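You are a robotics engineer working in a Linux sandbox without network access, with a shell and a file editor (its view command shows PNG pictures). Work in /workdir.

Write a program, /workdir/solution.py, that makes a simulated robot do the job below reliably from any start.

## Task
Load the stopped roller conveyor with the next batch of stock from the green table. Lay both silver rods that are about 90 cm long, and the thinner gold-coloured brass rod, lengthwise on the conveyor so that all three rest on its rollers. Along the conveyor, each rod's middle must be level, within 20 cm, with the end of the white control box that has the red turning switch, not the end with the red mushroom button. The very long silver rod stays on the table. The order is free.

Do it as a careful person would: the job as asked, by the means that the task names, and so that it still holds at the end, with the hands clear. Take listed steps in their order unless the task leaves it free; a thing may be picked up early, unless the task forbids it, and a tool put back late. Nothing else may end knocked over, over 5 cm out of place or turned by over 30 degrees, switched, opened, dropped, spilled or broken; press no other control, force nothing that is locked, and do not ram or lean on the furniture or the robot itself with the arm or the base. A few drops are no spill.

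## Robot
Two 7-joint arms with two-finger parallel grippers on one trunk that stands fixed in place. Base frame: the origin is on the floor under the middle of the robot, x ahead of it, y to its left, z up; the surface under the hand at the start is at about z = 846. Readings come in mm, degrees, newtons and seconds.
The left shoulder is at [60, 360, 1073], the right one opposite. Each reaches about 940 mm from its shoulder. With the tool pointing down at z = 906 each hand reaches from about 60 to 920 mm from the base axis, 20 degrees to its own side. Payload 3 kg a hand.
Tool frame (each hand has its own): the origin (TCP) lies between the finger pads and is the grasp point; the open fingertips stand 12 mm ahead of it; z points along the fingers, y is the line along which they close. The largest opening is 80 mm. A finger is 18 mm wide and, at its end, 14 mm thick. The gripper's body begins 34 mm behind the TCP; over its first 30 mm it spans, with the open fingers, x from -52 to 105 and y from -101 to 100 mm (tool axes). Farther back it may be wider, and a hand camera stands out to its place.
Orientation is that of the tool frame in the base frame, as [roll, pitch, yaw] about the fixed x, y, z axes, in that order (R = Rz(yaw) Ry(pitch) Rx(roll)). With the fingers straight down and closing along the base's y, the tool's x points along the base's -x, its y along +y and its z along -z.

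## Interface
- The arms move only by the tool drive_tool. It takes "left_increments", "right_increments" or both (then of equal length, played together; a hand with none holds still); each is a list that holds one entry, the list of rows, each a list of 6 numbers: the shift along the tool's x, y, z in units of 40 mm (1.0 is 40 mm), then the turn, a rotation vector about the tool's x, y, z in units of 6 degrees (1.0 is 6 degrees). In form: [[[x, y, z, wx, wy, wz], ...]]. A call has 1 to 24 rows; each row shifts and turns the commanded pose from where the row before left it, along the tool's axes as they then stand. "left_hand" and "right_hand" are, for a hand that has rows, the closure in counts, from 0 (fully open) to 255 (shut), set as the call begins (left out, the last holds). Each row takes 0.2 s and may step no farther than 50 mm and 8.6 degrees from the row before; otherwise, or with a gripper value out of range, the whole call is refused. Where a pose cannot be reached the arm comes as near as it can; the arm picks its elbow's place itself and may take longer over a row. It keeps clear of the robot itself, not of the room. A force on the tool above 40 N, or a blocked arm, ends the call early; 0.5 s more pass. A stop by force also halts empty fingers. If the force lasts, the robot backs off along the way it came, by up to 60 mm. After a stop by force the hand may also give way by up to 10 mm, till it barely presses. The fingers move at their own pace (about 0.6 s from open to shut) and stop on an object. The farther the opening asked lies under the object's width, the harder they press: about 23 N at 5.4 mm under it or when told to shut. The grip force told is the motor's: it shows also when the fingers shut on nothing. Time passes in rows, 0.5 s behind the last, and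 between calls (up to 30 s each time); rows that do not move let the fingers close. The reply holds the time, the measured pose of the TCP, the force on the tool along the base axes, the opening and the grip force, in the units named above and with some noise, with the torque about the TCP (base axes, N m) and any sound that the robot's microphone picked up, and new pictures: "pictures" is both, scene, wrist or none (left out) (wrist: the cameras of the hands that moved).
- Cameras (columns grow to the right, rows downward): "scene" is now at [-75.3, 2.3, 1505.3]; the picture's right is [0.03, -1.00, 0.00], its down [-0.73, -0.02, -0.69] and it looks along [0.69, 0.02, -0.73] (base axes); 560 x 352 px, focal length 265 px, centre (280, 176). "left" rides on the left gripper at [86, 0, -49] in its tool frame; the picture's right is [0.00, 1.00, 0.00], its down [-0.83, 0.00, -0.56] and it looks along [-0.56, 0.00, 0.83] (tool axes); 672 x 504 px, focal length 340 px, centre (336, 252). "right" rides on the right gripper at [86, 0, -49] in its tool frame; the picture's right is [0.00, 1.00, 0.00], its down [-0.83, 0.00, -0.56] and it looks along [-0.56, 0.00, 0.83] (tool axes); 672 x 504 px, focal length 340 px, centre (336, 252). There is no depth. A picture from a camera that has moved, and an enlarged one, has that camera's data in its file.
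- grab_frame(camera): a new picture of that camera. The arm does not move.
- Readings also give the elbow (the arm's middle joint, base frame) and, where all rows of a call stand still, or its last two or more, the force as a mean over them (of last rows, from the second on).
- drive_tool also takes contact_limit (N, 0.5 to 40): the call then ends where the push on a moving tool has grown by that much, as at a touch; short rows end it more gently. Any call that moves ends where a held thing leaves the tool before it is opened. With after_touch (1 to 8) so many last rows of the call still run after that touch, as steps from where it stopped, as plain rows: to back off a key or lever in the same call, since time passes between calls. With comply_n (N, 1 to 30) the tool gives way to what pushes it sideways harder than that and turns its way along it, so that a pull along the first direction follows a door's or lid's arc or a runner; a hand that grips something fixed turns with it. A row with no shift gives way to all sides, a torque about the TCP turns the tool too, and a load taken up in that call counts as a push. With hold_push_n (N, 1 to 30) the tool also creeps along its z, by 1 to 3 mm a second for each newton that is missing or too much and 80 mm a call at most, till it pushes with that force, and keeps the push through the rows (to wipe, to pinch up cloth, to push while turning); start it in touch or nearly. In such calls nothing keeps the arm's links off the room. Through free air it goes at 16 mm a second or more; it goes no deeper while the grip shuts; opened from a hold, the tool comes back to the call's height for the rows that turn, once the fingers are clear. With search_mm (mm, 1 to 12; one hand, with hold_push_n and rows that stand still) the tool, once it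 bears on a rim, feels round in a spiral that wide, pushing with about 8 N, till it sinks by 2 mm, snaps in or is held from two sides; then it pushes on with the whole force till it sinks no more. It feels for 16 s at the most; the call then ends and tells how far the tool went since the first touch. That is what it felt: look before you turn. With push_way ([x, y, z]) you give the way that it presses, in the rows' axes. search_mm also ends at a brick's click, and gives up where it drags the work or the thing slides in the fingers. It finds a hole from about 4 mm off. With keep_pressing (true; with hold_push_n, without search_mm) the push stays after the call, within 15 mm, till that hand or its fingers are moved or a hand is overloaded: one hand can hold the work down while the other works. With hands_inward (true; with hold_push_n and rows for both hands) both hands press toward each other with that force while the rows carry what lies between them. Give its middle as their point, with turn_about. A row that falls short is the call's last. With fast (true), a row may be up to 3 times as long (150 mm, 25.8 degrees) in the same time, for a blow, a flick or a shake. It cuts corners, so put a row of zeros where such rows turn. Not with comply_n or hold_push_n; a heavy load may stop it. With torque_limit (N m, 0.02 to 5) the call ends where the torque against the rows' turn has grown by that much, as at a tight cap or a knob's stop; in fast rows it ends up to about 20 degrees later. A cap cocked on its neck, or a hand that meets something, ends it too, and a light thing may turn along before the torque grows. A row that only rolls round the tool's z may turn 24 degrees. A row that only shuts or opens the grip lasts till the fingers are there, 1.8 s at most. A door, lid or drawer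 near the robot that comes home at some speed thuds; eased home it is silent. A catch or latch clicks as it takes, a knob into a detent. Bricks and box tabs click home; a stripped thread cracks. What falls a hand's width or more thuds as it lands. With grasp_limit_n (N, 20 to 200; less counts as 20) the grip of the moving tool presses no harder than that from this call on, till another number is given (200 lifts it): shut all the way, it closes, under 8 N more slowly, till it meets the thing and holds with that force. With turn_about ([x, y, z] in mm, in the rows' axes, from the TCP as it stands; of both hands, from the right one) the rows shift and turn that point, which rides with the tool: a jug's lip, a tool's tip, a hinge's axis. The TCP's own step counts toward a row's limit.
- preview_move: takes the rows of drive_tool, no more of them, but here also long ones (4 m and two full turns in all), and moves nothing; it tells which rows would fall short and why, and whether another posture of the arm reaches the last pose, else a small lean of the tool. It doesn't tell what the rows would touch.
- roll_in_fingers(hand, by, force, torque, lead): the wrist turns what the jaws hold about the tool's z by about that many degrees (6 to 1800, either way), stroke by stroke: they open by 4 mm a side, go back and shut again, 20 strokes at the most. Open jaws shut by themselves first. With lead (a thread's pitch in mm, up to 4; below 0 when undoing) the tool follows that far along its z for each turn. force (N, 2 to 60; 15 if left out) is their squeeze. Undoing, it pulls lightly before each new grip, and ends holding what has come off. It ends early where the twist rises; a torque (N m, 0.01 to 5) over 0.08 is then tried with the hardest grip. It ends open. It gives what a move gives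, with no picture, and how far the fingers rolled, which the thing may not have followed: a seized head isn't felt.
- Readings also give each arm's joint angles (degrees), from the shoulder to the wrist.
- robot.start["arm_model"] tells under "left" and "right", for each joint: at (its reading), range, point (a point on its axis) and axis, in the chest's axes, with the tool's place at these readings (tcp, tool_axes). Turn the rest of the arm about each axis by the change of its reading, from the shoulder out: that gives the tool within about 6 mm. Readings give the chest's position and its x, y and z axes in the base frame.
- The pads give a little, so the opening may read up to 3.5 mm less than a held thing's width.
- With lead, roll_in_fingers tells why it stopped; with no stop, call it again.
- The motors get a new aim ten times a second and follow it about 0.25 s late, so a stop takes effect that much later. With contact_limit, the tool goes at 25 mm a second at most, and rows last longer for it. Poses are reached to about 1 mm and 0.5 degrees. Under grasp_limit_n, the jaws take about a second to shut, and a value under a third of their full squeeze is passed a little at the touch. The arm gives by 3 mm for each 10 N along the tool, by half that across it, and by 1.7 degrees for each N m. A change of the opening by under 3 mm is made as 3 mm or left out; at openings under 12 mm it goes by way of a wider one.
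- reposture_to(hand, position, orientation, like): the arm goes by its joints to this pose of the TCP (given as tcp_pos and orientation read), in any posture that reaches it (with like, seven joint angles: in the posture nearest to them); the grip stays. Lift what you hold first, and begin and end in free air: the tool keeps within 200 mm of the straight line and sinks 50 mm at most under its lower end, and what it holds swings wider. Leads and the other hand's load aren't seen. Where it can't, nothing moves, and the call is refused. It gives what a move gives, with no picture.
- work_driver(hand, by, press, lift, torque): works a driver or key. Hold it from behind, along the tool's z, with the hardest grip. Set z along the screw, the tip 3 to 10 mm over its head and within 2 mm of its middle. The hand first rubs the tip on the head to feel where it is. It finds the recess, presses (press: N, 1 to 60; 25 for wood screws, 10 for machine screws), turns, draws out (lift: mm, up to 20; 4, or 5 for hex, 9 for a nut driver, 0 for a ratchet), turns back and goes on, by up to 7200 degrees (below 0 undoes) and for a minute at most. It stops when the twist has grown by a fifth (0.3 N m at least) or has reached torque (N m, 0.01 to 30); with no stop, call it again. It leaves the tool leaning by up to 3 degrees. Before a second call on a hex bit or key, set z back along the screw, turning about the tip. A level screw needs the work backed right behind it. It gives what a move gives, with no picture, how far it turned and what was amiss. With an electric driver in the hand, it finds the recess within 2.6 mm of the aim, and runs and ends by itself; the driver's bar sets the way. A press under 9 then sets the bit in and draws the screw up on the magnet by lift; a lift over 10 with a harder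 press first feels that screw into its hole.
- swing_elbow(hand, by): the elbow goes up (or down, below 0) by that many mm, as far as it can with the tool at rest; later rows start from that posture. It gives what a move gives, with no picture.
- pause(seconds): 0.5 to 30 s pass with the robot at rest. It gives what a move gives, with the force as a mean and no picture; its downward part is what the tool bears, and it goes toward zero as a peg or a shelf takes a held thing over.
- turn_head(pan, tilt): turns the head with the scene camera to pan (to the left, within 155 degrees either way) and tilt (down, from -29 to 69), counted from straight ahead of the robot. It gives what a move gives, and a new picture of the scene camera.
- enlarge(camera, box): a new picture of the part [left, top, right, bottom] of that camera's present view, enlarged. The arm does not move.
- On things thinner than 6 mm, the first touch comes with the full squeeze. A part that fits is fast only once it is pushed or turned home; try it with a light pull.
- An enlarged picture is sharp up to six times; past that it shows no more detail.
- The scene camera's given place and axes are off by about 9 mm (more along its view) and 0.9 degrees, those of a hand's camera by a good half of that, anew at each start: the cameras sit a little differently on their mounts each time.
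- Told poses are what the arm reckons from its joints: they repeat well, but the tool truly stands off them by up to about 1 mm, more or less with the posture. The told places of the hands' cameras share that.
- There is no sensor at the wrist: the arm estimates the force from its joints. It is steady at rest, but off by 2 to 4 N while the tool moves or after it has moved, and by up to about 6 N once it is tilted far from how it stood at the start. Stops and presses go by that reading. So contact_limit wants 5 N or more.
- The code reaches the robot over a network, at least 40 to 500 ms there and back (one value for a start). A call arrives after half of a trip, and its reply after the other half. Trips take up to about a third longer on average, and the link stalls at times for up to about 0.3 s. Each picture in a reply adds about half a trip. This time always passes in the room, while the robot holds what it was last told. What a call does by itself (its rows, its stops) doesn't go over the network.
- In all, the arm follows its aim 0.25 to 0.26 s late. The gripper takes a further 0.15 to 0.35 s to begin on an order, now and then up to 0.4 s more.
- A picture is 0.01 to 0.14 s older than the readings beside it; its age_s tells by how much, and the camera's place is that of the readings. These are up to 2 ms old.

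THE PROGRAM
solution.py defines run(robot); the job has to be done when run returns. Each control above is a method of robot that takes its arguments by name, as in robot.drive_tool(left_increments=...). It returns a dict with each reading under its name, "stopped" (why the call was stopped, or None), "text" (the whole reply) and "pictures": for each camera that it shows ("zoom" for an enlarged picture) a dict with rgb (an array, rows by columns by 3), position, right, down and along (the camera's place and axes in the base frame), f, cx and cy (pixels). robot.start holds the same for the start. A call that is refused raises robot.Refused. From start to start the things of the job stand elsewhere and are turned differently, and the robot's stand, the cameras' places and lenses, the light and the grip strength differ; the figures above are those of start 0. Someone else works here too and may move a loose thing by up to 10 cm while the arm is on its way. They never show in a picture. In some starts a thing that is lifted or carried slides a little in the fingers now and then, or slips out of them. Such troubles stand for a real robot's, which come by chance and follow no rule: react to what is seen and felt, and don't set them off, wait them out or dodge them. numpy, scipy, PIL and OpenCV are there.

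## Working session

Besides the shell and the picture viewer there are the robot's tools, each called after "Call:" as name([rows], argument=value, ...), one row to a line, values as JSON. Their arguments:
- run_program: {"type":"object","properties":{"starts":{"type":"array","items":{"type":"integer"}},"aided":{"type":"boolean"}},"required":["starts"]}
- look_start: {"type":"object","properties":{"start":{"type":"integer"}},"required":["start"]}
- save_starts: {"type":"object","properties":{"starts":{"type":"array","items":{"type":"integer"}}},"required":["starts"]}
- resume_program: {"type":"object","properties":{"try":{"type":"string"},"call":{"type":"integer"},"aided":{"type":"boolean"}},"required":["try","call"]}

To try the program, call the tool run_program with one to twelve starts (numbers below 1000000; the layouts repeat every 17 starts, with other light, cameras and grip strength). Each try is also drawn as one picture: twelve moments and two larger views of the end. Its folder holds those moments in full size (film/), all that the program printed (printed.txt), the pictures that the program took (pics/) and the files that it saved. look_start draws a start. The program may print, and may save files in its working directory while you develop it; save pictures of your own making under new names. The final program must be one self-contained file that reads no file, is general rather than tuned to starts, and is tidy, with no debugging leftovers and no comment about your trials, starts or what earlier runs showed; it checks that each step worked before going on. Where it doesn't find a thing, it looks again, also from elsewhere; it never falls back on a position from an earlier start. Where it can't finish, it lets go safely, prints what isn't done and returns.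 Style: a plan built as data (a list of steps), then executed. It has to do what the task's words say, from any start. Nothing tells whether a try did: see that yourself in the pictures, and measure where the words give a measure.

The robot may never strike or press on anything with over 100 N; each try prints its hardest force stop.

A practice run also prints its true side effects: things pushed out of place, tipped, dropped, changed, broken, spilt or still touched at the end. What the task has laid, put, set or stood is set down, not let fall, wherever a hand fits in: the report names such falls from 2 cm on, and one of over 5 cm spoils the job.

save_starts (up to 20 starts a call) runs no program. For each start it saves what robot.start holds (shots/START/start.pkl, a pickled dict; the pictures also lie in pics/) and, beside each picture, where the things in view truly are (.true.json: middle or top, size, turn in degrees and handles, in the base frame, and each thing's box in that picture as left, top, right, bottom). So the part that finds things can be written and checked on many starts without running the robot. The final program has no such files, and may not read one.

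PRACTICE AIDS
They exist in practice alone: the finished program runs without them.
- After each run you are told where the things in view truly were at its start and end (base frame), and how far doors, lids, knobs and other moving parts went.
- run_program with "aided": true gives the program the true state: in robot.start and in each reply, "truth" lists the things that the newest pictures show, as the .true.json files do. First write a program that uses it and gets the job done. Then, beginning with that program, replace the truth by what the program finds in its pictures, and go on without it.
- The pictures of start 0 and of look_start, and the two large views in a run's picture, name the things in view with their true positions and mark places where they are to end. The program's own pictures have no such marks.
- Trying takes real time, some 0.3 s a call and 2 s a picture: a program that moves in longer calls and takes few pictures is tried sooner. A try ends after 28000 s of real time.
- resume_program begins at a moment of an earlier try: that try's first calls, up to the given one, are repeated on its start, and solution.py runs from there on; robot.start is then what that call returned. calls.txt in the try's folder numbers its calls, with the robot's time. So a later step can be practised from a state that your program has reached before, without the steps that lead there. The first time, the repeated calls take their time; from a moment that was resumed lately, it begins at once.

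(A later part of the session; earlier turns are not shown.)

Call:
run_program(starts=[731101,731102,731103,731104,731105,731106,731107,731108,731109])

```text
start 731101: the program ran to its end; ended at 210 s after 96 calls; force stops 0; side effects: none; picture: runs/022_start731101/film.png
truly, at the start (base frame, mm): short silver rod middle [730.0, 140.0, 870.0], turned 0.0 degrees; roller conveyor top [425.0, -150.0, 850.0], turned 0.0 degrees; short silver rod middle [815.0, 140.0, 870.0], turned 0.0 degrees; brass rod middle [616.0, -271.0, 862.0], turned 170.0 degrees; red power switch middle [620.0, 195.0, 911.0], turned to 90.0 degrees (shut 0.0, open 90.0); black direction switch middle [620.0, 265.0, 912.0], turned to 0.0 degrees (shut 0.0, open 60.0); conveyor roller middle [425.0, -286.0, 825.0], turned to 0.0 degrees (shut 0.0, open 360.0); green start button middle [620.0, 330.0, 906.0], slid to -0.0 (shut 0.0, open 5.0); conveyor roller middle [425.0, 109.0, 825.0], turned to 0.0 degrees (shut 0.0, open 360.0); conveyor roller middle [425.0, -484.0, 825.0], turned to 0.0 degrees (shut 0.0, open 360.0); black stop button middle [620.0, 395.0, 906.0], slid to -0.0 (shut 0.0, open 5.0); conveyor roller middle [425.0, 307.0, 825.0], turned to 0.0 degrees (shut 0.0, open 360.0); conveyor roller middle [425.0, -88.0, 825.0], turned to 0.0 degrees (shut 0.0, open 360.0); blue index button middle [620.0, 465.0, 906.0], slid to -0.0 (shut 0.0, open 5.0); red emergency stop middle [620.0, 535.0, 927.0], slid to 0.0 (shut 0.0, open 8.0); conveyor roller middle [425.0, 505.0, 825.0], turned to 0.0 degrees (shut 0.0, open 360.0)
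truly, at the end (base frame, mm): short silver rod middle [478.0, 137.0, 870.0], turned 0.0 degrees; roller conveyor top [425.0, -150.0, 850.0], turned 0.0 degrees; short silver rod middle [417.0, 77.0, 870.0], turned 0.0 degrees; brass rod middle [366.0, 139.0, 862.0], turned -180.0 degrees; red emergency stop middle [620.0, 535.0, 927.0], slid to 0.0 (shut 0.0, open 8.0); blue index button middle [620.0, 465.0, 906.0], slid to -0.0 (shut 0.0, open 5.0); black stop button middle [620.0, 395.0, 906.0], slid to -0.0 (shut 0.0, open 5.0); green start button middle [620.0, 330.0, 906.0], slid to -0.0 (shut 0.0, open 5.0); conveyor roller middle [425.0, -484.0, 825.0], turned to 0.0 degrees (shut 0.0, open 360.0); conveyor roller middle [425.0, 505.0, 825.0], turned to -0.0 degrees (shut 0.0, open 360.0); black direction switch middle [620.0, 265.0, 912.0], turned to 0.0 degrees (shut 0.0, open 60.0); conveyor roller middle [425.0, 307.0, 825.0], turned to 0.0 degrees (shut 0.0, open 360.0); conveyor roller middle [425.0, -286.0, 825.0], turned to -0.0 degrees (shut 0.0, open 360.0); conveyor roller middle [425.0, -682.0, 825.0], turned to 0.0 degrees (shut 0.0, open 360.0); conveyor roller middle [425.0, 702.0, 825.0], turned to 0.0 degrees (shut 0.0, open 360.0); red power switch middle [620.0, 195.0, 911.0], turned to 90.0 degrees (shut 0.0, open 90.0)
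truly, parts that move: red power switch turns from 0 (shut) to 90 (open) degrees: 90 at the start, 90 to 90 on the way, 90 at the end; black direction switch turns from 0 (shut) to 60 (open) degrees: 0 at the start, 0 to 0 on the way, 0 at the end; conveyor roller turns from 0 (shut) to 360 (open) degrees: 0 at the start, 0 to 0 on the way, -0 at the end; green start button slides from 0 (shut) to 5 (open) mm: -0 at the start, -0 to -0 on the way, -0 at the end; conveyor roller turns from 0 (shut) to 360 (open) degrees: 0 at the start, 0 to 0.1 on the way, 0.1 at the end; conveyor roller turns from 0 (shut) to 360 (open) degrees: 0 at the start, 0 to 0 on the way, 0 at the end; black stop button slides from 0 (shut) to 5 (open) mm: -0 at the start, -0 to -0 on the way, -0 at the end; conveyor roller turns from 0 (shut) to 360 (open) degrees: 0 at the start, 0 to 0 on the way, 0 at the end
All three rods lie on the conveyor, level with the switch end of the control box.

start 731102: the program ran to its end; ended at 211 s after 95 calls; force stops 0; side effects: none; picture: runs/022_start731102/film.png
truly, at the start (base frame, mm): short silver rod middle [800.0, 204.0, 870.0], turned 0.0 degrees; roller conveyor top [475.0, -150.0, 850.0], turned 0.0 degrees; short silver rod middle [865.0, 140.0, 870.0], turned 0.0 degrees; brass rod middle [641.0, -298.0, 862.0], turned 177.0 degrees; conveyor roller middle [475.0, -286.0, 825.0], turned to 0.0 degrees (shut 0.0, open 360.0); red power switch middle [670.0, 195.0, 911.0], turned to 90.0 degrees (shut 0.0, open 90.0); black direction switch middle [670.0, 265.0, 912.0], turned to 0.0 degrees (shut 0.0, open 60.0); green start button middle [670.0, 330.0, 906.0], slid to -0.0 (shut 0.0, open 5.0); conveyor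 roller middle [475.0, 109.0, 825.0], turned to 0.0 degrees (shut 0.0, open 360.0); conveyor roller middle [475.0, 307.0, 825.0], turned to 0.0 degrees (shut 0.0, open 360.0); conveyor roller middle [475.0, -88.0, 825.0], turned to 0.0 degrees (shut 0.0, open 360.0); conveyor roller middle [475.0, -484.0, 825.0], turned to 0.0 degrees (shut 0.0, open 360.0); black stop button middle [670.0, 395.0, 906.0], slid to -0.0 (shut 0.0, open 5.0); blue index button middle [670.0, 465.0, 906.0], slid to -0.0 (shut 0.0, open 5.0)
truly, at the end (base frame, mm): short silver rod middle [529.0, 137.0, 870.0], turned 0.0 degrees; roller conveyor top [475.0, -150.0, 850.0], turned 0.0 degrees; short silver rod middle [467.0, 197.0, 870.0], turned 0.0 degrees; brass rod middle [416.0, 138.0, 862.0], turned 180.0 degrees; red emergency stop middle [670.0, 535.0, 927.0], slid to 0.0 (shut 0.0, open 8.0); blue index button middle [670.0, 465.0, 906.0], slid to -0.0 (shut 0.0, open 5.0); conveyor roller middle [475.0, -484.0, 825.0], turned to 0.0 degrees (shut 0.0, open 360.0); conveyor roller middle [475.0, 505.0, 825.0], turned to 0.0 degrees (shut 0.0, open 360.0); black stop button middle [670.0, 395.0, 906.0], slid to -0.0 (shut 0.0, open 5.0); green start button middle [670.0, 330.0, 906.0], slid to -0.0 (shut 0.0, open 5.0); conveyor roller middle [475.0, 307.0, 825.0], turned to 0.1 degrees (shut 0.0, open 360.0); black direction switch middle [670.0, 265.0, 912.0], turned to 0.0 degrees (shut 0.0, open 60.0); conveyor roller middle [475.0, -286.0, 825.0], turned to -0.0 degrees (shut 0.0, open 360.0); conveyor roller middle [475.0, -682.0, 825.0], turned to 0.0 degrees (shut 0.0, open 360.0); conveyor roller middle [475.0, 702.0, 825.0], turned to 0.0 degrees (shut 0.0, open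 360.0)
truly, parts that move: conveyor roller turns from 0 (shut) to 360 (open) degrees: 0 at the start, 0 to 0 on the way, -0 at the end; red power switch turns from 0 (shut) to 90 (open) degrees: 90 at the start, 90 to 90 on the way, 90 at the end; black direction switch turns from 0 (shut) to 60 (open) degrees: 0 at the start, 0 to 0 on the way, 0 at the end; green start button slides from 0 (shut) to 5 (open) mm: -0 at the start, -0 to -0 on the way, -0 at the end; conveyor roller turns from 0 (shut) to 360 (open) degrees: 0 at the start, 0 to 0.4 on the way, 0.4 at the end; conveyor roller turns from 0 (shut) to 360 (open) degrees: 0 at the start, 0 to 0.1 on the way, 0.1 at the end; conveyor roller turns from 0 (shut) to 360 (open) degrees: 0 at the start, 0 to 0.1 on the way, 0.1 at the end; conveyor roller turns from 0 (shut) to 360 (open) degrees: 0 at the start, 0 to 0 on the way, 0 at the end
All three rods lie on the conveyor, level with the switch end of the control box.

start 731103: the program ran to its end; ended at 223 s after 94 calls; force stops 0; side effects: none; picture: runs/022_start731103/film.png
truly, at the start (base frame, mm): short silver rod middle [730.0, 140.0, 870.0], turned 0.0 degrees; roller conveyor top [425.0, -150.0, 850.0], turned 0.0 degrees; short silver rod middle [815.0, 140.0, 870.0], turned 0.0 degrees; brass rod middle [632.0, -304.0, 862.0], turned -178.0 degrees; red power switch middle [620.0, 195.0, 911.0], turned to 90.0 degrees (shut 0.0, open 90.0); black direction switch middle [620.0, 265.0, 912.0], turned to 0.0 degrees (shut 0.0, open 60.0); green start button middle [620.0, 330.0, 906.0], slid to -0.0 (shut 0.0, open 5.0); black stop button middle [620.0, 395.0, 906.0], slid to -0.0 (shut 0.0, open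 5.0); conveyor roller middle [425.0, 109.0, 825.0], turned to 0.0 degrees (shut 0.0, open 360.0); conveyor roller middle [425.0, -286.0, 825.0], turned to 0.0 degrees (shut 0.0, open 360.0); conveyor roller middle [425.0, 307.0, 825.0], turned to 0.0 degrees (shut 0.0, open 360.0); conveyor roller middle [425.0, -484.0, 825.0], turned to 0.0 degrees (shut 0.0, open 360.0); blue index button middle [620.0, 465.0, 906.0], slid to -0.0 (shut 0.0, open 5.0); red emergency stop middle [620.0, 535.0, 927.0], slid to 0.0 (shut 0.0, open 8.0); conveyor roller middle [425.0, -88.0, 825.0], turned to 0.0 degrees (shut 0.0, open 360.0); conveyor roller middle [425.0, 505.0, 825.0], turned to 0.0 degrees (shut 0.0, open 360.0)
truly, at the end (base frame, mm): short silver rod middle [479.0, 140.0, 870.0], turned 0.0 degrees; roller conveyor top [425.0, -150.0, 850.0], turned 0.0 degrees; short silver rod middle [417.0, 140.0, 870.0], turned 0.0 degrees; brass rod middle [366.0, 141.0, 862.0], turned -180.0 degrees; red emergency stop middle [620.0, 535.0, 927.0], slid to 0.0 (shut 0.0, open 8.0); blue index button middle [620.0, 465.0, 906.0], slid to -0.0 (shut 0.0, open 5.0); black stop button middle [620.0, 395.0, 906.0], slid to -0.0 (shut 0.0, open 5.0); green start button middle [620.0, 330.0, 906.0], slid to -0.0 (shut 0.0, open 5.0); conveyor roller middle [425.0, 505.0, 825.0], turned to -0.0 degrees (shut 0.0, open 360.0); conveyor roller middle [425.0, -484.0, 825.0], turned to 0.0 degrees (shut 0.0, open 360.0); black direction switch middle [620.0, 265.0, 912.0], turned to 0.0 degrees (shut 0.0, open 60.0); conveyor roller middle [425.0, 307.0, 825.0], turned to 0.0 degrees (shut 0.0, open 360.0); conveyor roller middle [425.0, -286.0, 825.0], turned to 0.0 degrees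 (shut 0.0, open 360.0); conveyor roller middle [425.0, -682.0, 825.0], turned to 0.0 degrees (shut 0.0, open 360.0); rubber stamp middle [600.0, 730.0, 889.0], turned 90.0 degrees; conveyor roller middle [425.0, 702.0, 825.0], turned to 0.0 degrees (shut 0.0, open 360.0)
truly, parts that move: red power switch turns from 0 (shut) to 90 (open) degrees: 90 at the start, 90 to 90 on the way, 90 at the end; black direction switch turns from 0 (shut) to 60 (open) degrees: 0 at the start, 0 to 0 on the way, 0 at the end; green start button slides from 0 (shut) to 5 (open) mm: -0 at the start, -0 to -0 on the way, -0 at the end; black stop button slides from 0 (shut) to 5 (open) mm: -0 at the start, -0 to -0 on the way, -0 at the end; conveyor roller turns from 0 (shut) to 360 (open) degrees: 0 at the start, 0 to 0 on the way, 0 at the end; conveyor roller turns from 0 (shut) to 360 (open) degrees: 0 at the start, 0 to 0 on the way, 0 at the end; conveyor roller turns from 0 (shut) to 360 (open) degrees: 0 at the start, 0 to 0 on the way, 0 at the end; conveyor roller turns from 0 (shut) to 360 (open) degrees: 0 at the start, 0 to 0 on the way, 0 at the end
All three rods lie on the conveyor, level with the switch end of the control box.

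start 731104: the program ran to its end; ended at 229 s after 96 calls; force stops 0; side effects: none; picture: runs/022_start731104/film.png
truly, at the start (base frame, mm): short silver rod middle [730.0, 40.0, 870.0], turned 0.0 degrees; roller conveyor top [425.0, -250.0, 850.0], turned 0.0 degrees; short silver rod middle [815.0, 40.0, 870.0], turned 0.0 degrees; brass rod middle [639.0, -564.0, 862.0], turned -178.0 degrees; conveyor roller middle [425.0, -386.0, 825.0], turned to 0.0 degrees (shut 0.0, open 360.0); red emergency stop middle [620.0, 435.0, 927.0], slid to 0.0 (shut 0.0, open 8.0); conveyor roller middle [425.0, -188.0, 825.0], turned to 0.0 degrees (shut 0.0, open 360.0); rubber stamp middle [600.0, 630.0, 889.0], turned 90.0 degrees; conveyor roller middle [425.0, 602.0, 825.0], turned to 0.0 degrees (shut 0.0, open 360.0); blue index button middle [620.0, 365.0, 906.0], slid to -0.0 (shut 0.0, open 5.0); conveyor roller middle [425.0, 405.0, 825.0], turned to 0.0 degrees (shut 0.0, open 360.0); conveyor roller middle [425.0, -584.0, 825.0], turned to 0.0 degrees (shut 0.0, open 360.0); black stop button middle [620.0, 295.0, 906.0], slid to -0.0 (shut 0.0, open 5.0); conveyor roller middle [425.0, 800.0, 825.0], turned to 0.0 degrees (shut 0.0, open 360.0); green start button middle [620.0, 230.0, 906.0], slid to -0.0 (shut 0.0, open 5.0)
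truly, at the end (base frame, mm): short silver rod middle [479.0, 36.0, 870.0], turned 0.0 degrees; roller conveyor top [425.0, -250.0, 850.0], turned 0.0 degrees; short silver rod middle [417.0, -56.0, 870.0], turned 0.0 degrees; brass rod middle [365.0, 34.0, 862.0], turned -180.0 degrees; red emergency stop middle [620.0, 435.0, 927.0], slid to 0.0 (shut 0.0, open 8.0); blue index button middle [620.0, 365.0, 906.0], slid to -0.0 (shut 0.0, open 5.0); conveyor roller middle [425.0, 405.0, 825.0], turned to 0.0 degrees (shut 0.0, open 360.0); conveyor roller middle [425.0, -386.0, 825.0], turned to -0.1 degrees (shut 0.0, open 360.0); rubber stamp middle [600.0, 630.0, 889.0], turned 90.0 degrees; black stop button middle [620.0, 295.0, 906.0], slid to -0.0 (shut 0.0, open 5.0); conveyor roller middle [425.0, -584.0, 825.0], turned to 0.0 degrees (shut 0.0, open 360.0); conveyor roller middle [425.0, 602.0, 825.0], turned to 0.0 degrees (shut 0.0, open 360.0); green start button middle [620.0, 230.0, 906.0], slid to -0.0 (shut 0.0, open 5.0)
truly, parts that move: conveyor roller turns from 0 (shut) to 360 (open) degrees: 0 at the start, -0.1 to 0 on the way, -0.1 at the end; red emergency stop slides from 0 (shut) to 8 (open) mm: 0 at the start, 0 to 0 on the way, 0 at the end; conveyor roller turns from 0 (shut) to 360 (open) degrees: 0 at the start, 0 to 0 on the way, 0 at the end; conveyor roller turns from 0 (shut) to 360 (open) degrees: 0 at the start, 0 to 0 on the way, 0 at the end; blue index button slides from 0 (shut) to 5 (open) mm: -0 at the start, -0 to -0 on the way, -0 at the end; conveyor roller turns from 0 (shut) to 360 (open) degrees: 0 at the start, 0 to 0 on the way, 0 at the end; conveyor roller turns from 0 (shut) to 360 (open) degrees: 0 at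 the start, 0 to 0 on the way, 0 at the end; black stop button slides from 0 (shut) to 5 (open) mm: -0 at the start, -0 to -0 on the way, -0 at the end
All three rods lie on the conveyor, level with the switch end of the control box.

start 731105: the program ran to its end; ended at 215 s after 96 calls; force stops 0; side effects: none; picture: runs/022_start731105/film.png
truly, at the start (base frame, mm): short silver rod middle [730.0, 90.0, 870.0], turned 0.0 degrees; roller conveyor top [425.0, -200.0, 850.0], turned 0.0 degrees; short silver rod middle [815.0, 90.0, 870.0], turned 0.0 degrees; brass rod middle [612.0, -537.0, 862.0], turned 179.0 degrees; conveyor roller middle [425.0, -336.0, 825.0], turned to 0.0 degrees (shut 0.0, open 360.0); red emergency stop middle [620.0, 485.0, 927.0], slid to 0.0 (shut 0.0, open 8.0); conveyor roller middle [425.0, -534.0, 825.0], turned to 0.0 degrees (shut 0.0, open 360.0); conveyor roller middle [425.0, 652.0, 825.0], turned to 0.0 degrees (shut 0.0, open 360.0); conveyor roller middle [425.0, 455.0, 825.0], turned to 0.0 degrees (shut 0.0, open 360.0); rubber stamp middle [600.0, 680.0, 889.0], turned 90.0 degrees; blue index button middle [620.0, 415.0, 906.0], slid to -0.0 (shut 0.0, open 5.0); black stop button middle [620.0, 345.0, 906.0], slid to -0.0 (shut 0.0, open 5.0); conveyor roller middle [425.0, -138.0, 825.0], turned to 0.0 degrees (shut 0.0, open 360.0); green start button middle [620.0, 280.0, 906.0], slid to -0.0 (shut 0.0, open 5.0); conveyor roller middle [425.0, 850.0, 825.0], turned to 0.0 degrees (shut 0.0, open 360.0); conveyor roller middle [425.0, 257.0, 825.0], turned to 0.0 degrees (shut 0.0, open 360.0)
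truly, at the end (base frame, mm): short silver rod middle [479.0, 88.0, 870.0], turned 0.0 degrees; roller conveyor top [425.0, -200.0, 850.0], turned 0.0 degrees; short silver rod middle [417.0, 88.0, 870.0], turned 0.0 degrees; brass rod middle [365.0, 81.0, 862.0], turned -180.0 degrees; red emergency stop middle [620.0, 485.0, 927.0], slid to 0.0 (shut 0.0, open 8.0); blue index button middle [620.0, 415.0, 906.0], slid to -0.0 (shut 0.0, open 5.0); black stop button middle [620.0, 345.0, 906.0], slid to -0.0 (shut 0.0, open 5.0); conveyor roller middle [425.0, 455.0, 825.0], turned to 0.0 degrees (shut 0.0, open 360.0); conveyor roller middle [425.0, -534.0, 825.0], turned to 0.0 degrees (shut 0.0, open 360.0); green start button middle [620.0, 280.0, 906.0], slid to -0.0 (shut 0.0, open 5.0); conveyor roller middle [425.0, -336.0, 825.0], turned to 0.0 degrees (shut 0.0, open 360.0); conveyor roller middle [425.0, 652.0, 825.0], turned to 0.0 degrees (shut 0.0, open 360.0); black direction switch middle [620.0, 215.0, 912.0], turned to 0.0 degrees (shut 0.0, open 60.0); conveyor roller middle [425.0, 257.0, 825.0], turned to 0.0 degrees (shut 0.0, open 360.0)
truly, parts that move: conveyor roller turns from 0 (shut) to 360 (open) degrees: 0 at the start, 0 to 0 on the way, 0 at the end; red emergency stop slides from 0 (shut) to 8 (open) mm: 0 at the start, 0 to 0 on the way, 0 at the end; conveyor roller turns from 0 (shut) to 360 (open) degrees: 0 at the start, 0 to 0 on the way, 0 at the end; conveyor roller turns from 0 (shut) to 360 (open) degrees: 0 at the start, 0 to 0 on the way, 0 at the end; conveyor roller turns from 0 (shut) to 360 (open) degrees: 0 at the start, 0 to 0 on the way, 0 at the end; blue index button slides from 0 (shut) to 5 (open) mm: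 -0 at the start, -0 to -0 on the way, -0 at the end; black stop button slides from 0 (shut) to 5 (open) mm: -0 at the start, -0 to -0 on the way, -0 at the end; conveyor roller turns from 0 (shut) to 360 (open) degrees: 0 at the start, 0 to 0 on the way, 0 at the end
All three rods lie on the conveyor, level with the switch end of the control box.

start 731106: the program ran to its end; ended at 230 s after 95 calls; force stops 0; side effects: none; picture: runs/022_start731106/film.png
truly, at the start (base frame, mm): short silver rod middle [730.0, 90.0, 870.0], turned 0.0 degrees; roller conveyor top [425.0, -200.0, 850.0], turned 0.0 degrees; short silver rod middle [815.0, 90.0, 870.0], turned 0.0 degrees; brass rod middle [619.0, -379.0, 862.0], turned -177.0 degrees; red power switch middle [620.0, 145.0, 911.0], turned to 90.0 degrees (shut 0.0, open 90.0); black direction switch middle [620.0, 215.0, 912.0], turned to 0.0 degrees (shut 0.0, open 60.0); green start button middle [620.0, 280.0, 906.0], slid to -0.0 (shut 0.0, open 5.0); conveyor roller middle [425.0, -336.0, 825.0], turned to 0.0 degrees (shut 0.0, open 360.0); black stop button middle [620.0, 345.0, 906.0], slid to -0.0 (shut 0.0, open 5.0); conveyor roller middle [425.0, 59.0, 825.0], turned to 0.0 degrees (shut 0.0, open 360.0); conveyor roller middle [425.0, -534.0, 825.0], turned to 0.0 degrees (shut 0.0, open 360.0); conveyor roller middle [425.0, 257.0, 825.0], turned to 0.0 degrees (shut 0.0, open 360.0); conveyor roller middle [425.0, -138.0, 825.0], turned to 0.0 degrees (shut 0.0, open 360.0); blue index button middle [620.0, 415.0, 906.0], slid to -0.0 (shut 0.0, open 5.0)
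truly, at the end (base frame, mm): short silver rod middle [478.0, 92.0, 870.0], turned 0.0 degrees; roller conveyor top [425.0, -200.0, 850.0], turned 0.0 degrees; short silver rod middle [417.0, 31.0, 870.0], turned 0.0 degrees; brass rod middle [364.0, 92.0, 862.0], turned -180.0 degrees; red emergency stop middle [620.0, 485.0, 927.0], slid to 0.0 (shut 0.0, open 8.0); blue index button middle [620.0, 415.0, 906.0], slid to -0.0 (shut 0.0, open 5.0); black stop button middle [620.0, 345.0, 906.0], slid to -0.0 (shut 0.0, open 5.0); conveyor roller middle [425.0, 455.0, 825.0], turned to 0.0 degrees (shut 0.0, open 360.0); conveyor roller middle [425.0, -534.0, 825.0], turned to 0.0 degrees (shut 0.0, open 360.0); green start button middle [620.0, 280.0, 906.0], slid to -0.0 (shut 0.0, open 5.0); conveyor roller middle [425.0, -336.0, 825.0], turned to -0.1 degrees (shut 0.0, open 360.0); rubber stamp middle [600.0, 680.0, 889.0], turned 90.0 degrees; conveyor roller middle [425.0, 652.0, 825.0], turned to 0.0 degrees (shut 0.0, open 360.0); black direction switch middle [620.0, 215.0, 912.0], turned to 0.0 degrees (shut 0.0, open 60.0); conveyor roller middle [425.0, 257.0, 825.0], turned to 0.0 degrees (shut 0.0, open 360.0)
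truly, parts that move: red power switch turns from 0 (shut) to 90 (open) degrees: 90 at the start, 90 to 90 on the way, 90 at the end; black direction switch turns from 0 (shut) to 60 (open) degrees: 0 at the start, 0 to 0 on the way, 0 at the end; green start button slides from 0 (shut) to 5 (open) mm: -0 at the start, -0 to -0 on the way, -0 at the end; conveyor roller turns from 0 (shut) to 360 (open) degrees: 0 at the start, -0.1 to 0 on the way, -0.1 at the end; black stop button slides from 0 (shut) to 5 (open) mm: -0 at the start, -0 to -0 on the way, -0 at the end; conveyor roller turns from 0 (shut) to 360 (open) degrees: 0 at the start, 0 to 0.1 on the way, 0.1 at the end; conveyor roller turns from 0 (shut) to 360 (open) degrees: 0 at the start, 0 to 0 on the way, 0 at the end; conveyor roller turns from 0 (shut) to 360 (open) degrees: 0 at the start, 0 to 0 on the way, 0 at the end
All three rods lie on the conveyor, level with the switch end of the control box.

start 731107: the program ran to its end; ended at 211 s after 94 calls; force stops 0; side effects: none; picture: runs/022_start731107/film.png
truly, at the start (base frame, mm): short silver rod middle [725.0, 160.0, 870.0], turned 177.0 degrees; roller conveyor top [425.0, -200.0, 850.0], turned 0.0 degrees; short silver rod middle [815.0, 90.0, 870.0], turned 0.0 degrees; brass rod middle [619.0, -367.0, 862.0], turned -179.0 degrees; red power switch middle [620.0, 145.0, 911.0], turned to 90.0 degrees (shut 0.0, open 90.0); black direction switch middle [620.0, 215.0, 912.0], turned to 0.0 degrees (shut 0.0, open 60.0); green start button middle [620.0, 280.0, 906.0], slid to -0.0 (shut 0.0, open 5.0); black stop button middle [620.0, 345.0, 906.0], slid to -0.0 (shut 0.0, open 5.0); conveyor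 roller middle [425.0, -336.0, 825.0], turned to 0.0 degrees (shut 0.0, open 360.0); conveyor roller middle [425.0, -534.0, 825.0], turned to 0.0 degrees (shut 0.0, open 360.0); conveyor roller middle [425.0, 59.0, 825.0], turned to 0.0 degrees (shut 0.0, open 360.0); conveyor roller middle [425.0, 257.0, 825.0], turned to 0.0 degrees (shut 0.0, open 360.0); blue index button middle [620.0, 415.0, 906.0], slid to -0.0 (shut 0.0, open 5.0); conveyor roller middle [425.0, -138.0, 825.0], turned to 0.0 degrees (shut 0.0, open 360.0); red emergency stop middle [620.0, 485.0, 927.0], slid to 0.0 (shut 0.0, open 8.0)
truly, at the end (base frame, mm): short silver rod middle [478.0, 89.0, 870.0], turned -180.0 degrees; roller conveyor top [425.0, -200.0, 850.0], turned 0.0 degrees; short silver rod middle [416.0, 93.0, 870.0], turned 0.0 degrees; brass rod middle [366.0, 90.0, 862.0], turned -180.0 degrees; red emergency stop middle [620.0, 485.0, 927.0], slid to 0.0 (shut 0.0, open 8.0); blue index button middle [620.0, 415.0, 906.0], slid to -0.0 (shut 0.0, open 5.0); black stop button middle [620.0, 345.0, 906.0], slid to -0.0 (shut 0.0, open 5.0); conveyor roller middle [425.0, 455.0, 825.0], turned to 0.0 degrees (shut 0.0, open 360.0); conveyor roller middle [425.0, -534.0, 825.0], turned to 0.0 degrees (shut 0.0, open 360.0); green start button middle [620.0, 280.0, 906.0], slid to -0.0 (shut 0.0, open 5.0); conveyor roller middle [425.0, -336.0, 825.0], turned to 0.0 degrees (shut 0.0, open 360.0); conveyor roller middle [425.0, 652.0, 825.0], turned to 0.0 degrees (shut 0.0, open 360.0); black direction switch middle [620.0, 215.0, 912.0], turned to 0.0 degrees (shut 0.0, open 60.0); conveyor roller middle [425.0, 257.0, 825.0], turned to 0.0 degrees (shut 0.0, open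 360.0)
truly, parts that move: red power switch turns from 0 (shut) to 90 (open) degrees: 90 at the start, 90 to 90 on the way, 90 at the end; black direction switch turns from 0 (shut) to 60 (open) degrees: 0 at the start, 0 to 0 on the way, 0 at the end; green start button slides from 0 (shut) to 5 (open) mm: -0 at the start, -0 to -0 on the way, -0 at the end; black stop button slides from 0 (shut) to 5 (open) mm: -0 at the start, -0 to -0 on the way, -0 at the end; conveyor roller turns from 0 (shut) to 360 (open) degrees: 0 at the start, 0 to 0 on the way, 0 at the end; conveyor roller turns from 0 (shut) to 360 (open) degrees: 0 at the start, 0 to 0 on the way, 0 at the end; conveyor roller turns from 0 (shut) to 360 (open) degrees: 0 at the start, 0 to 0 on the way, 0 at the end; conveyor roller turns from 0 (shut) to 360 (open) degrees: 0 at the start, 0 to 0 on the way, 0 at the end
All three rods lie on the conveyor, level with the switch end of the control box.

start 731108: the program ran to its end; ended at 221 s after 95 calls; force stops 0; side effects: none; picture: runs/022_start731108/film.png
truly, at the start (base frame, mm): short silver rod middle [730.0, 90.0, 870.0], turned 0.0 degrees; roller conveyor top [425.0, -200.0, 850.0], turned 0.0 degrees; short silver rod middle [815.0, 90.0, 870.0], turned 0.0 degrees; brass rod middle [596.0, -345.0, 862.0], turned -2.0 degrees; red power switch middle [620.0, 145.0, 911.0], turned to 90.0 degrees (shut 0.0, open 90.0); black direction switch middle [620.0, 215.0, 912.0], turned to 0.0 degrees (shut 0.0, open 60.0); green start button middle [620.0, 280.0, 906.0], slid to -0.0 (shut 0.0, open 5.0); conveyor roller middle [425.0, -336.0, 825.0], turned to 0.0 degrees (shut 0.0, open 360.0); black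 stop button middle [620.0, 345.0, 906.0], slid to -0.0 (shut 0.0, open 5.0); conveyor roller middle [425.0, -138.0, 825.0], turned to 0.0 degrees (shut 0.0, open 360.0); conveyor roller middle [425.0, 59.0, 825.0], turned to 0.0 degrees (shut 0.0, open 360.0); conveyor roller middle [425.0, 257.0, 825.0], turned to 0.0 degrees (shut 0.0, open 360.0); blue index button middle [620.0, 415.0, 906.0], slid to -0.0 (shut 0.0, open 5.0); conveyor roller middle [425.0, -534.0, 825.0], turned to 0.0 degrees (shut 0.0, open 360.0); red emergency stop middle [620.0, 485.0, 927.0], slid to 0.0 (shut 0.0, open 8.0); conveyor roller middle [425.0, 455.0, 825.0], turned to 0.0 degrees (shut 0.0, open 360.0)
truly, at the end (base frame, mm): short silver rod middle [478.0, 90.0, 870.0], turned 0.0 degrees; roller conveyor top [425.0, -200.0, 850.0], turned 0.0 degrees; short silver rod middle [417.0, 90.0, 870.0], turned 0.0 degrees; brass rod middle [364.0, 90.0, 862.0], turned 0.0 degrees; red emergency stop middle [620.0, 485.0, 927.0], slid to 0.0 (shut 0.0, open 8.0); blue index button middle [620.0, 415.0, 906.0], slid to -0.0 (shut 0.0, open 5.0); black stop button middle [620.0, 345.0, 906.0], slid to -0.0 (shut 0.0, open 5.0); conveyor roller middle [425.0, 455.0, 825.0], turned to -0.1 degrees (shut 0.0, open 360.0); conveyor roller middle [425.0, -534.0, 825.0], turned to 0.0 degrees (shut 0.0, open 360.0); green start button middle [620.0, 280.0, 906.0], slid to -0.0 (shut 0.0, open 5.0); conveyor roller middle [425.0, -336.0, 825.0], turned to -0.1 degrees (shut 0.0, open 360.0); rubber stamp middle [600.0, 680.0, 889.0], turned 90.0 degrees; conveyor roller middle [425.0, 652.0, 825.0], turned to 0.0 degrees (shut 0.0, open 360.0); black direction switch middle [620.0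, 215.0, 912.0], turned to 0.0 degrees (shut 0.0, open 60.0); conveyor roller middle [425.0, 257.0, 825.0], turned to -0.0 degrees (shut 0.0, open 360.0)
truly, parts that move: red power switch turns from 0 (shut) to 90 (open) degrees: 90 at the start, 90 to 90 on the way, 90 at the end; black direction switch turns from 0 (shut) to 60 (open) degrees: 0 at the start, 0 to 0 on the way, 0 at the end; green start button slides from 0 (shut) to 5 (open) mm: -0 at the start, -0 to -0 on the way, -0 at the end; conveyor roller turns from 0 (shut) to 360 (open) degrees: 0 at the start, -0.1 to 0 on the way, -0.1 at the end; black stop button slides from 0 (shut) to 5 (open) mm: -0 at the start, -0 to -0 on the way, -0 at the end; conveyor roller turns from 0 (shut) to 360 (open) degrees: 0 at the start, 0 to 0 on the way, -0 at the end; conveyor roller turns from 0 (shut) to 360 (open) degrees: 0 at the start, 0 to 0 on the way, -0 at the end; conveyor roller turns from 0 (shut) to 360 (open) degrees: 0 at the start, 0 to 0 on the way, -0 at the end
All three rods lie on the conveyor, level with the switch end of the control box.

start 731109: the program ran to its end; ended at 213 s after 95 calls; force stops 0; side effects: none; picture: runs/022_start731109/film.png
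truly, at the start (base frame, mm): short silver rod middle [680.0, 140.0, 870.0], turned 0.0 degrees; roller conveyor top [375.0, -150.0, 850.0], turned 0.0 degrees; short silver rod middle [765.0, 140.0, 870.0], turned 0.0 degrees; brass rod middle [543.0, -318.0, 862.0], turned 2.0 degrees; red power switch middle [570.0, 195.0, 911.0], turned to 90.0 degrees (shut 0.0, open 90.0); black direction switch middle [570.0, 265.0, 912.0], turned to 0.0 degrees (shut 0.0, open 60.0); green start button middle [570.0, 330.0, 906.0], slid to -0.0 (shut 0.0, open 5.0); black stop button middle [570.0, 395.0, 906.0], slid to -0.0 (shut 0.0, open 5.0); conveyor roller middle [375.0, -286.0, 825.0], turned to 0.0 degrees (shut 0.0, open 360.0); blue index button middle [570.0, 465.0, 906.0], slid to -0.0 (shut 0.0, open 5.0); conveyor roller middle [375.0, -88.0, 825.0], turned to 0.0 degrees (shut 0.0, open 360.0); conveyor roller middle [375.0, 307.0, 825.0], turned to 0.0 degrees (shut 0.0, open 360.0); conveyor roller middle [375.0, 109.0, 825.0], turned to 0.0 degrees (shut 0.0, open 360.0); red emergency stop middle [570.0, 535.0, 927.0], slid to 0.0 (shut 0.0, open 8.0); conveyor roller middle [375.0, -484.0, 825.0], turned to 0.0 degrees (shut 0.0, open 360.0); long silver rod middle [840.0, -150.0, 870.0], turned 0.0 degrees
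truly, at the end (base frame, mm): short silver rod middle [429.0, 137.0, 870.0], turned 0.0 degrees; roller conveyor top [375.0, -150.0, 850.0], turned 0.0 degrees; short silver rod middle [367.0, 76.0, 870.0], turned 0.0 degrees; brass rod middle [315.0, 139.0, 862.0], turned 0.0 degrees; red emergency stop middle [570.0, 535.0, 927.0], slid to 0.0 (shut 0.0, open 8.0); blue index button middle [570.0, 465.0, 906.0], slid to -0.0 (shut 0.0, open 5.0); black stop button middle [570.0, 395.0, 906.0], slid to -0.0 (shut 0.0, open 5.0); green start button middle [570.0, 330.0, 906.0], slid to -0.0 (shut 0.0, open 5.0); black direction switch middle [570.0, 265.0, 912.0], turned to 0.0 degrees (shut 0.0, open 60.0); conveyor roller middle [375.0, -484.0, 825.0], turned to 0.0 degrees (shut 0.0, open 360.0); conveyor roller middle [375.0, 505.0, 825.0], turned to 0.0 degrees (shut 0.0, open 360.0); conveyor roller middle [375.0, 307.0, 825.0], turned to 0.0 degrees (shut 0.0, open 360.0); rubber stamp middle [550.0, 730.0, 889.0], turned 90.0 degrees; red power switch middle [570.0, 195.0, 911.0], turned to 90.0 degrees (shut 0.0, open 90.0); conveyor roller middle [375.0, -286.0, 825.0], turned to 0.1 degrees (shut 0.0, open 360.0); conveyor roller middle [375.0, -682.0, 825.0], turned to 0.0 degrees (shut 0.0, open 360.0)
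truly, parts that move: red power switch turns from 0 (shut) to 90 (open) degrees: 90 at the start, 90 to 90 on the way, 90 at the end; black direction switch turns from 0 (shut) to 60 (open) degrees: 0 at the start, 0 to 0 on the way, 0 at the end; green start button slides from 0 (shut) to 5 (open) mm: -0 at the start, -0 to -0 on the way, -0 at the end; black stop button slides from 0 (shut) to 5 (open) mm: -0 at the start, -0 to -0 on the way, -0 at the end; conveyor roller turns from 0 (shut) to 360 (open) degrees: 0 at the start, -0.1 to 0.1 on the way, 0.1 at the end; blue index button slides from 0 (shut) to 5 (open) mm: -0 at the start, -0 to -0 on the way, -0 at the end; conveyor roller turns from 0 (shut) to 360 (open) degrees: 0 at the start, 0 to 0 on the way, 0 at the end; conveyor roller turns from 0 (shut) to 360 (open) degrees: 0 at the start, 0 to 0 on the way, 0 at the end
All three rods lie on the conveyor, level with the switch end of the control box.
```

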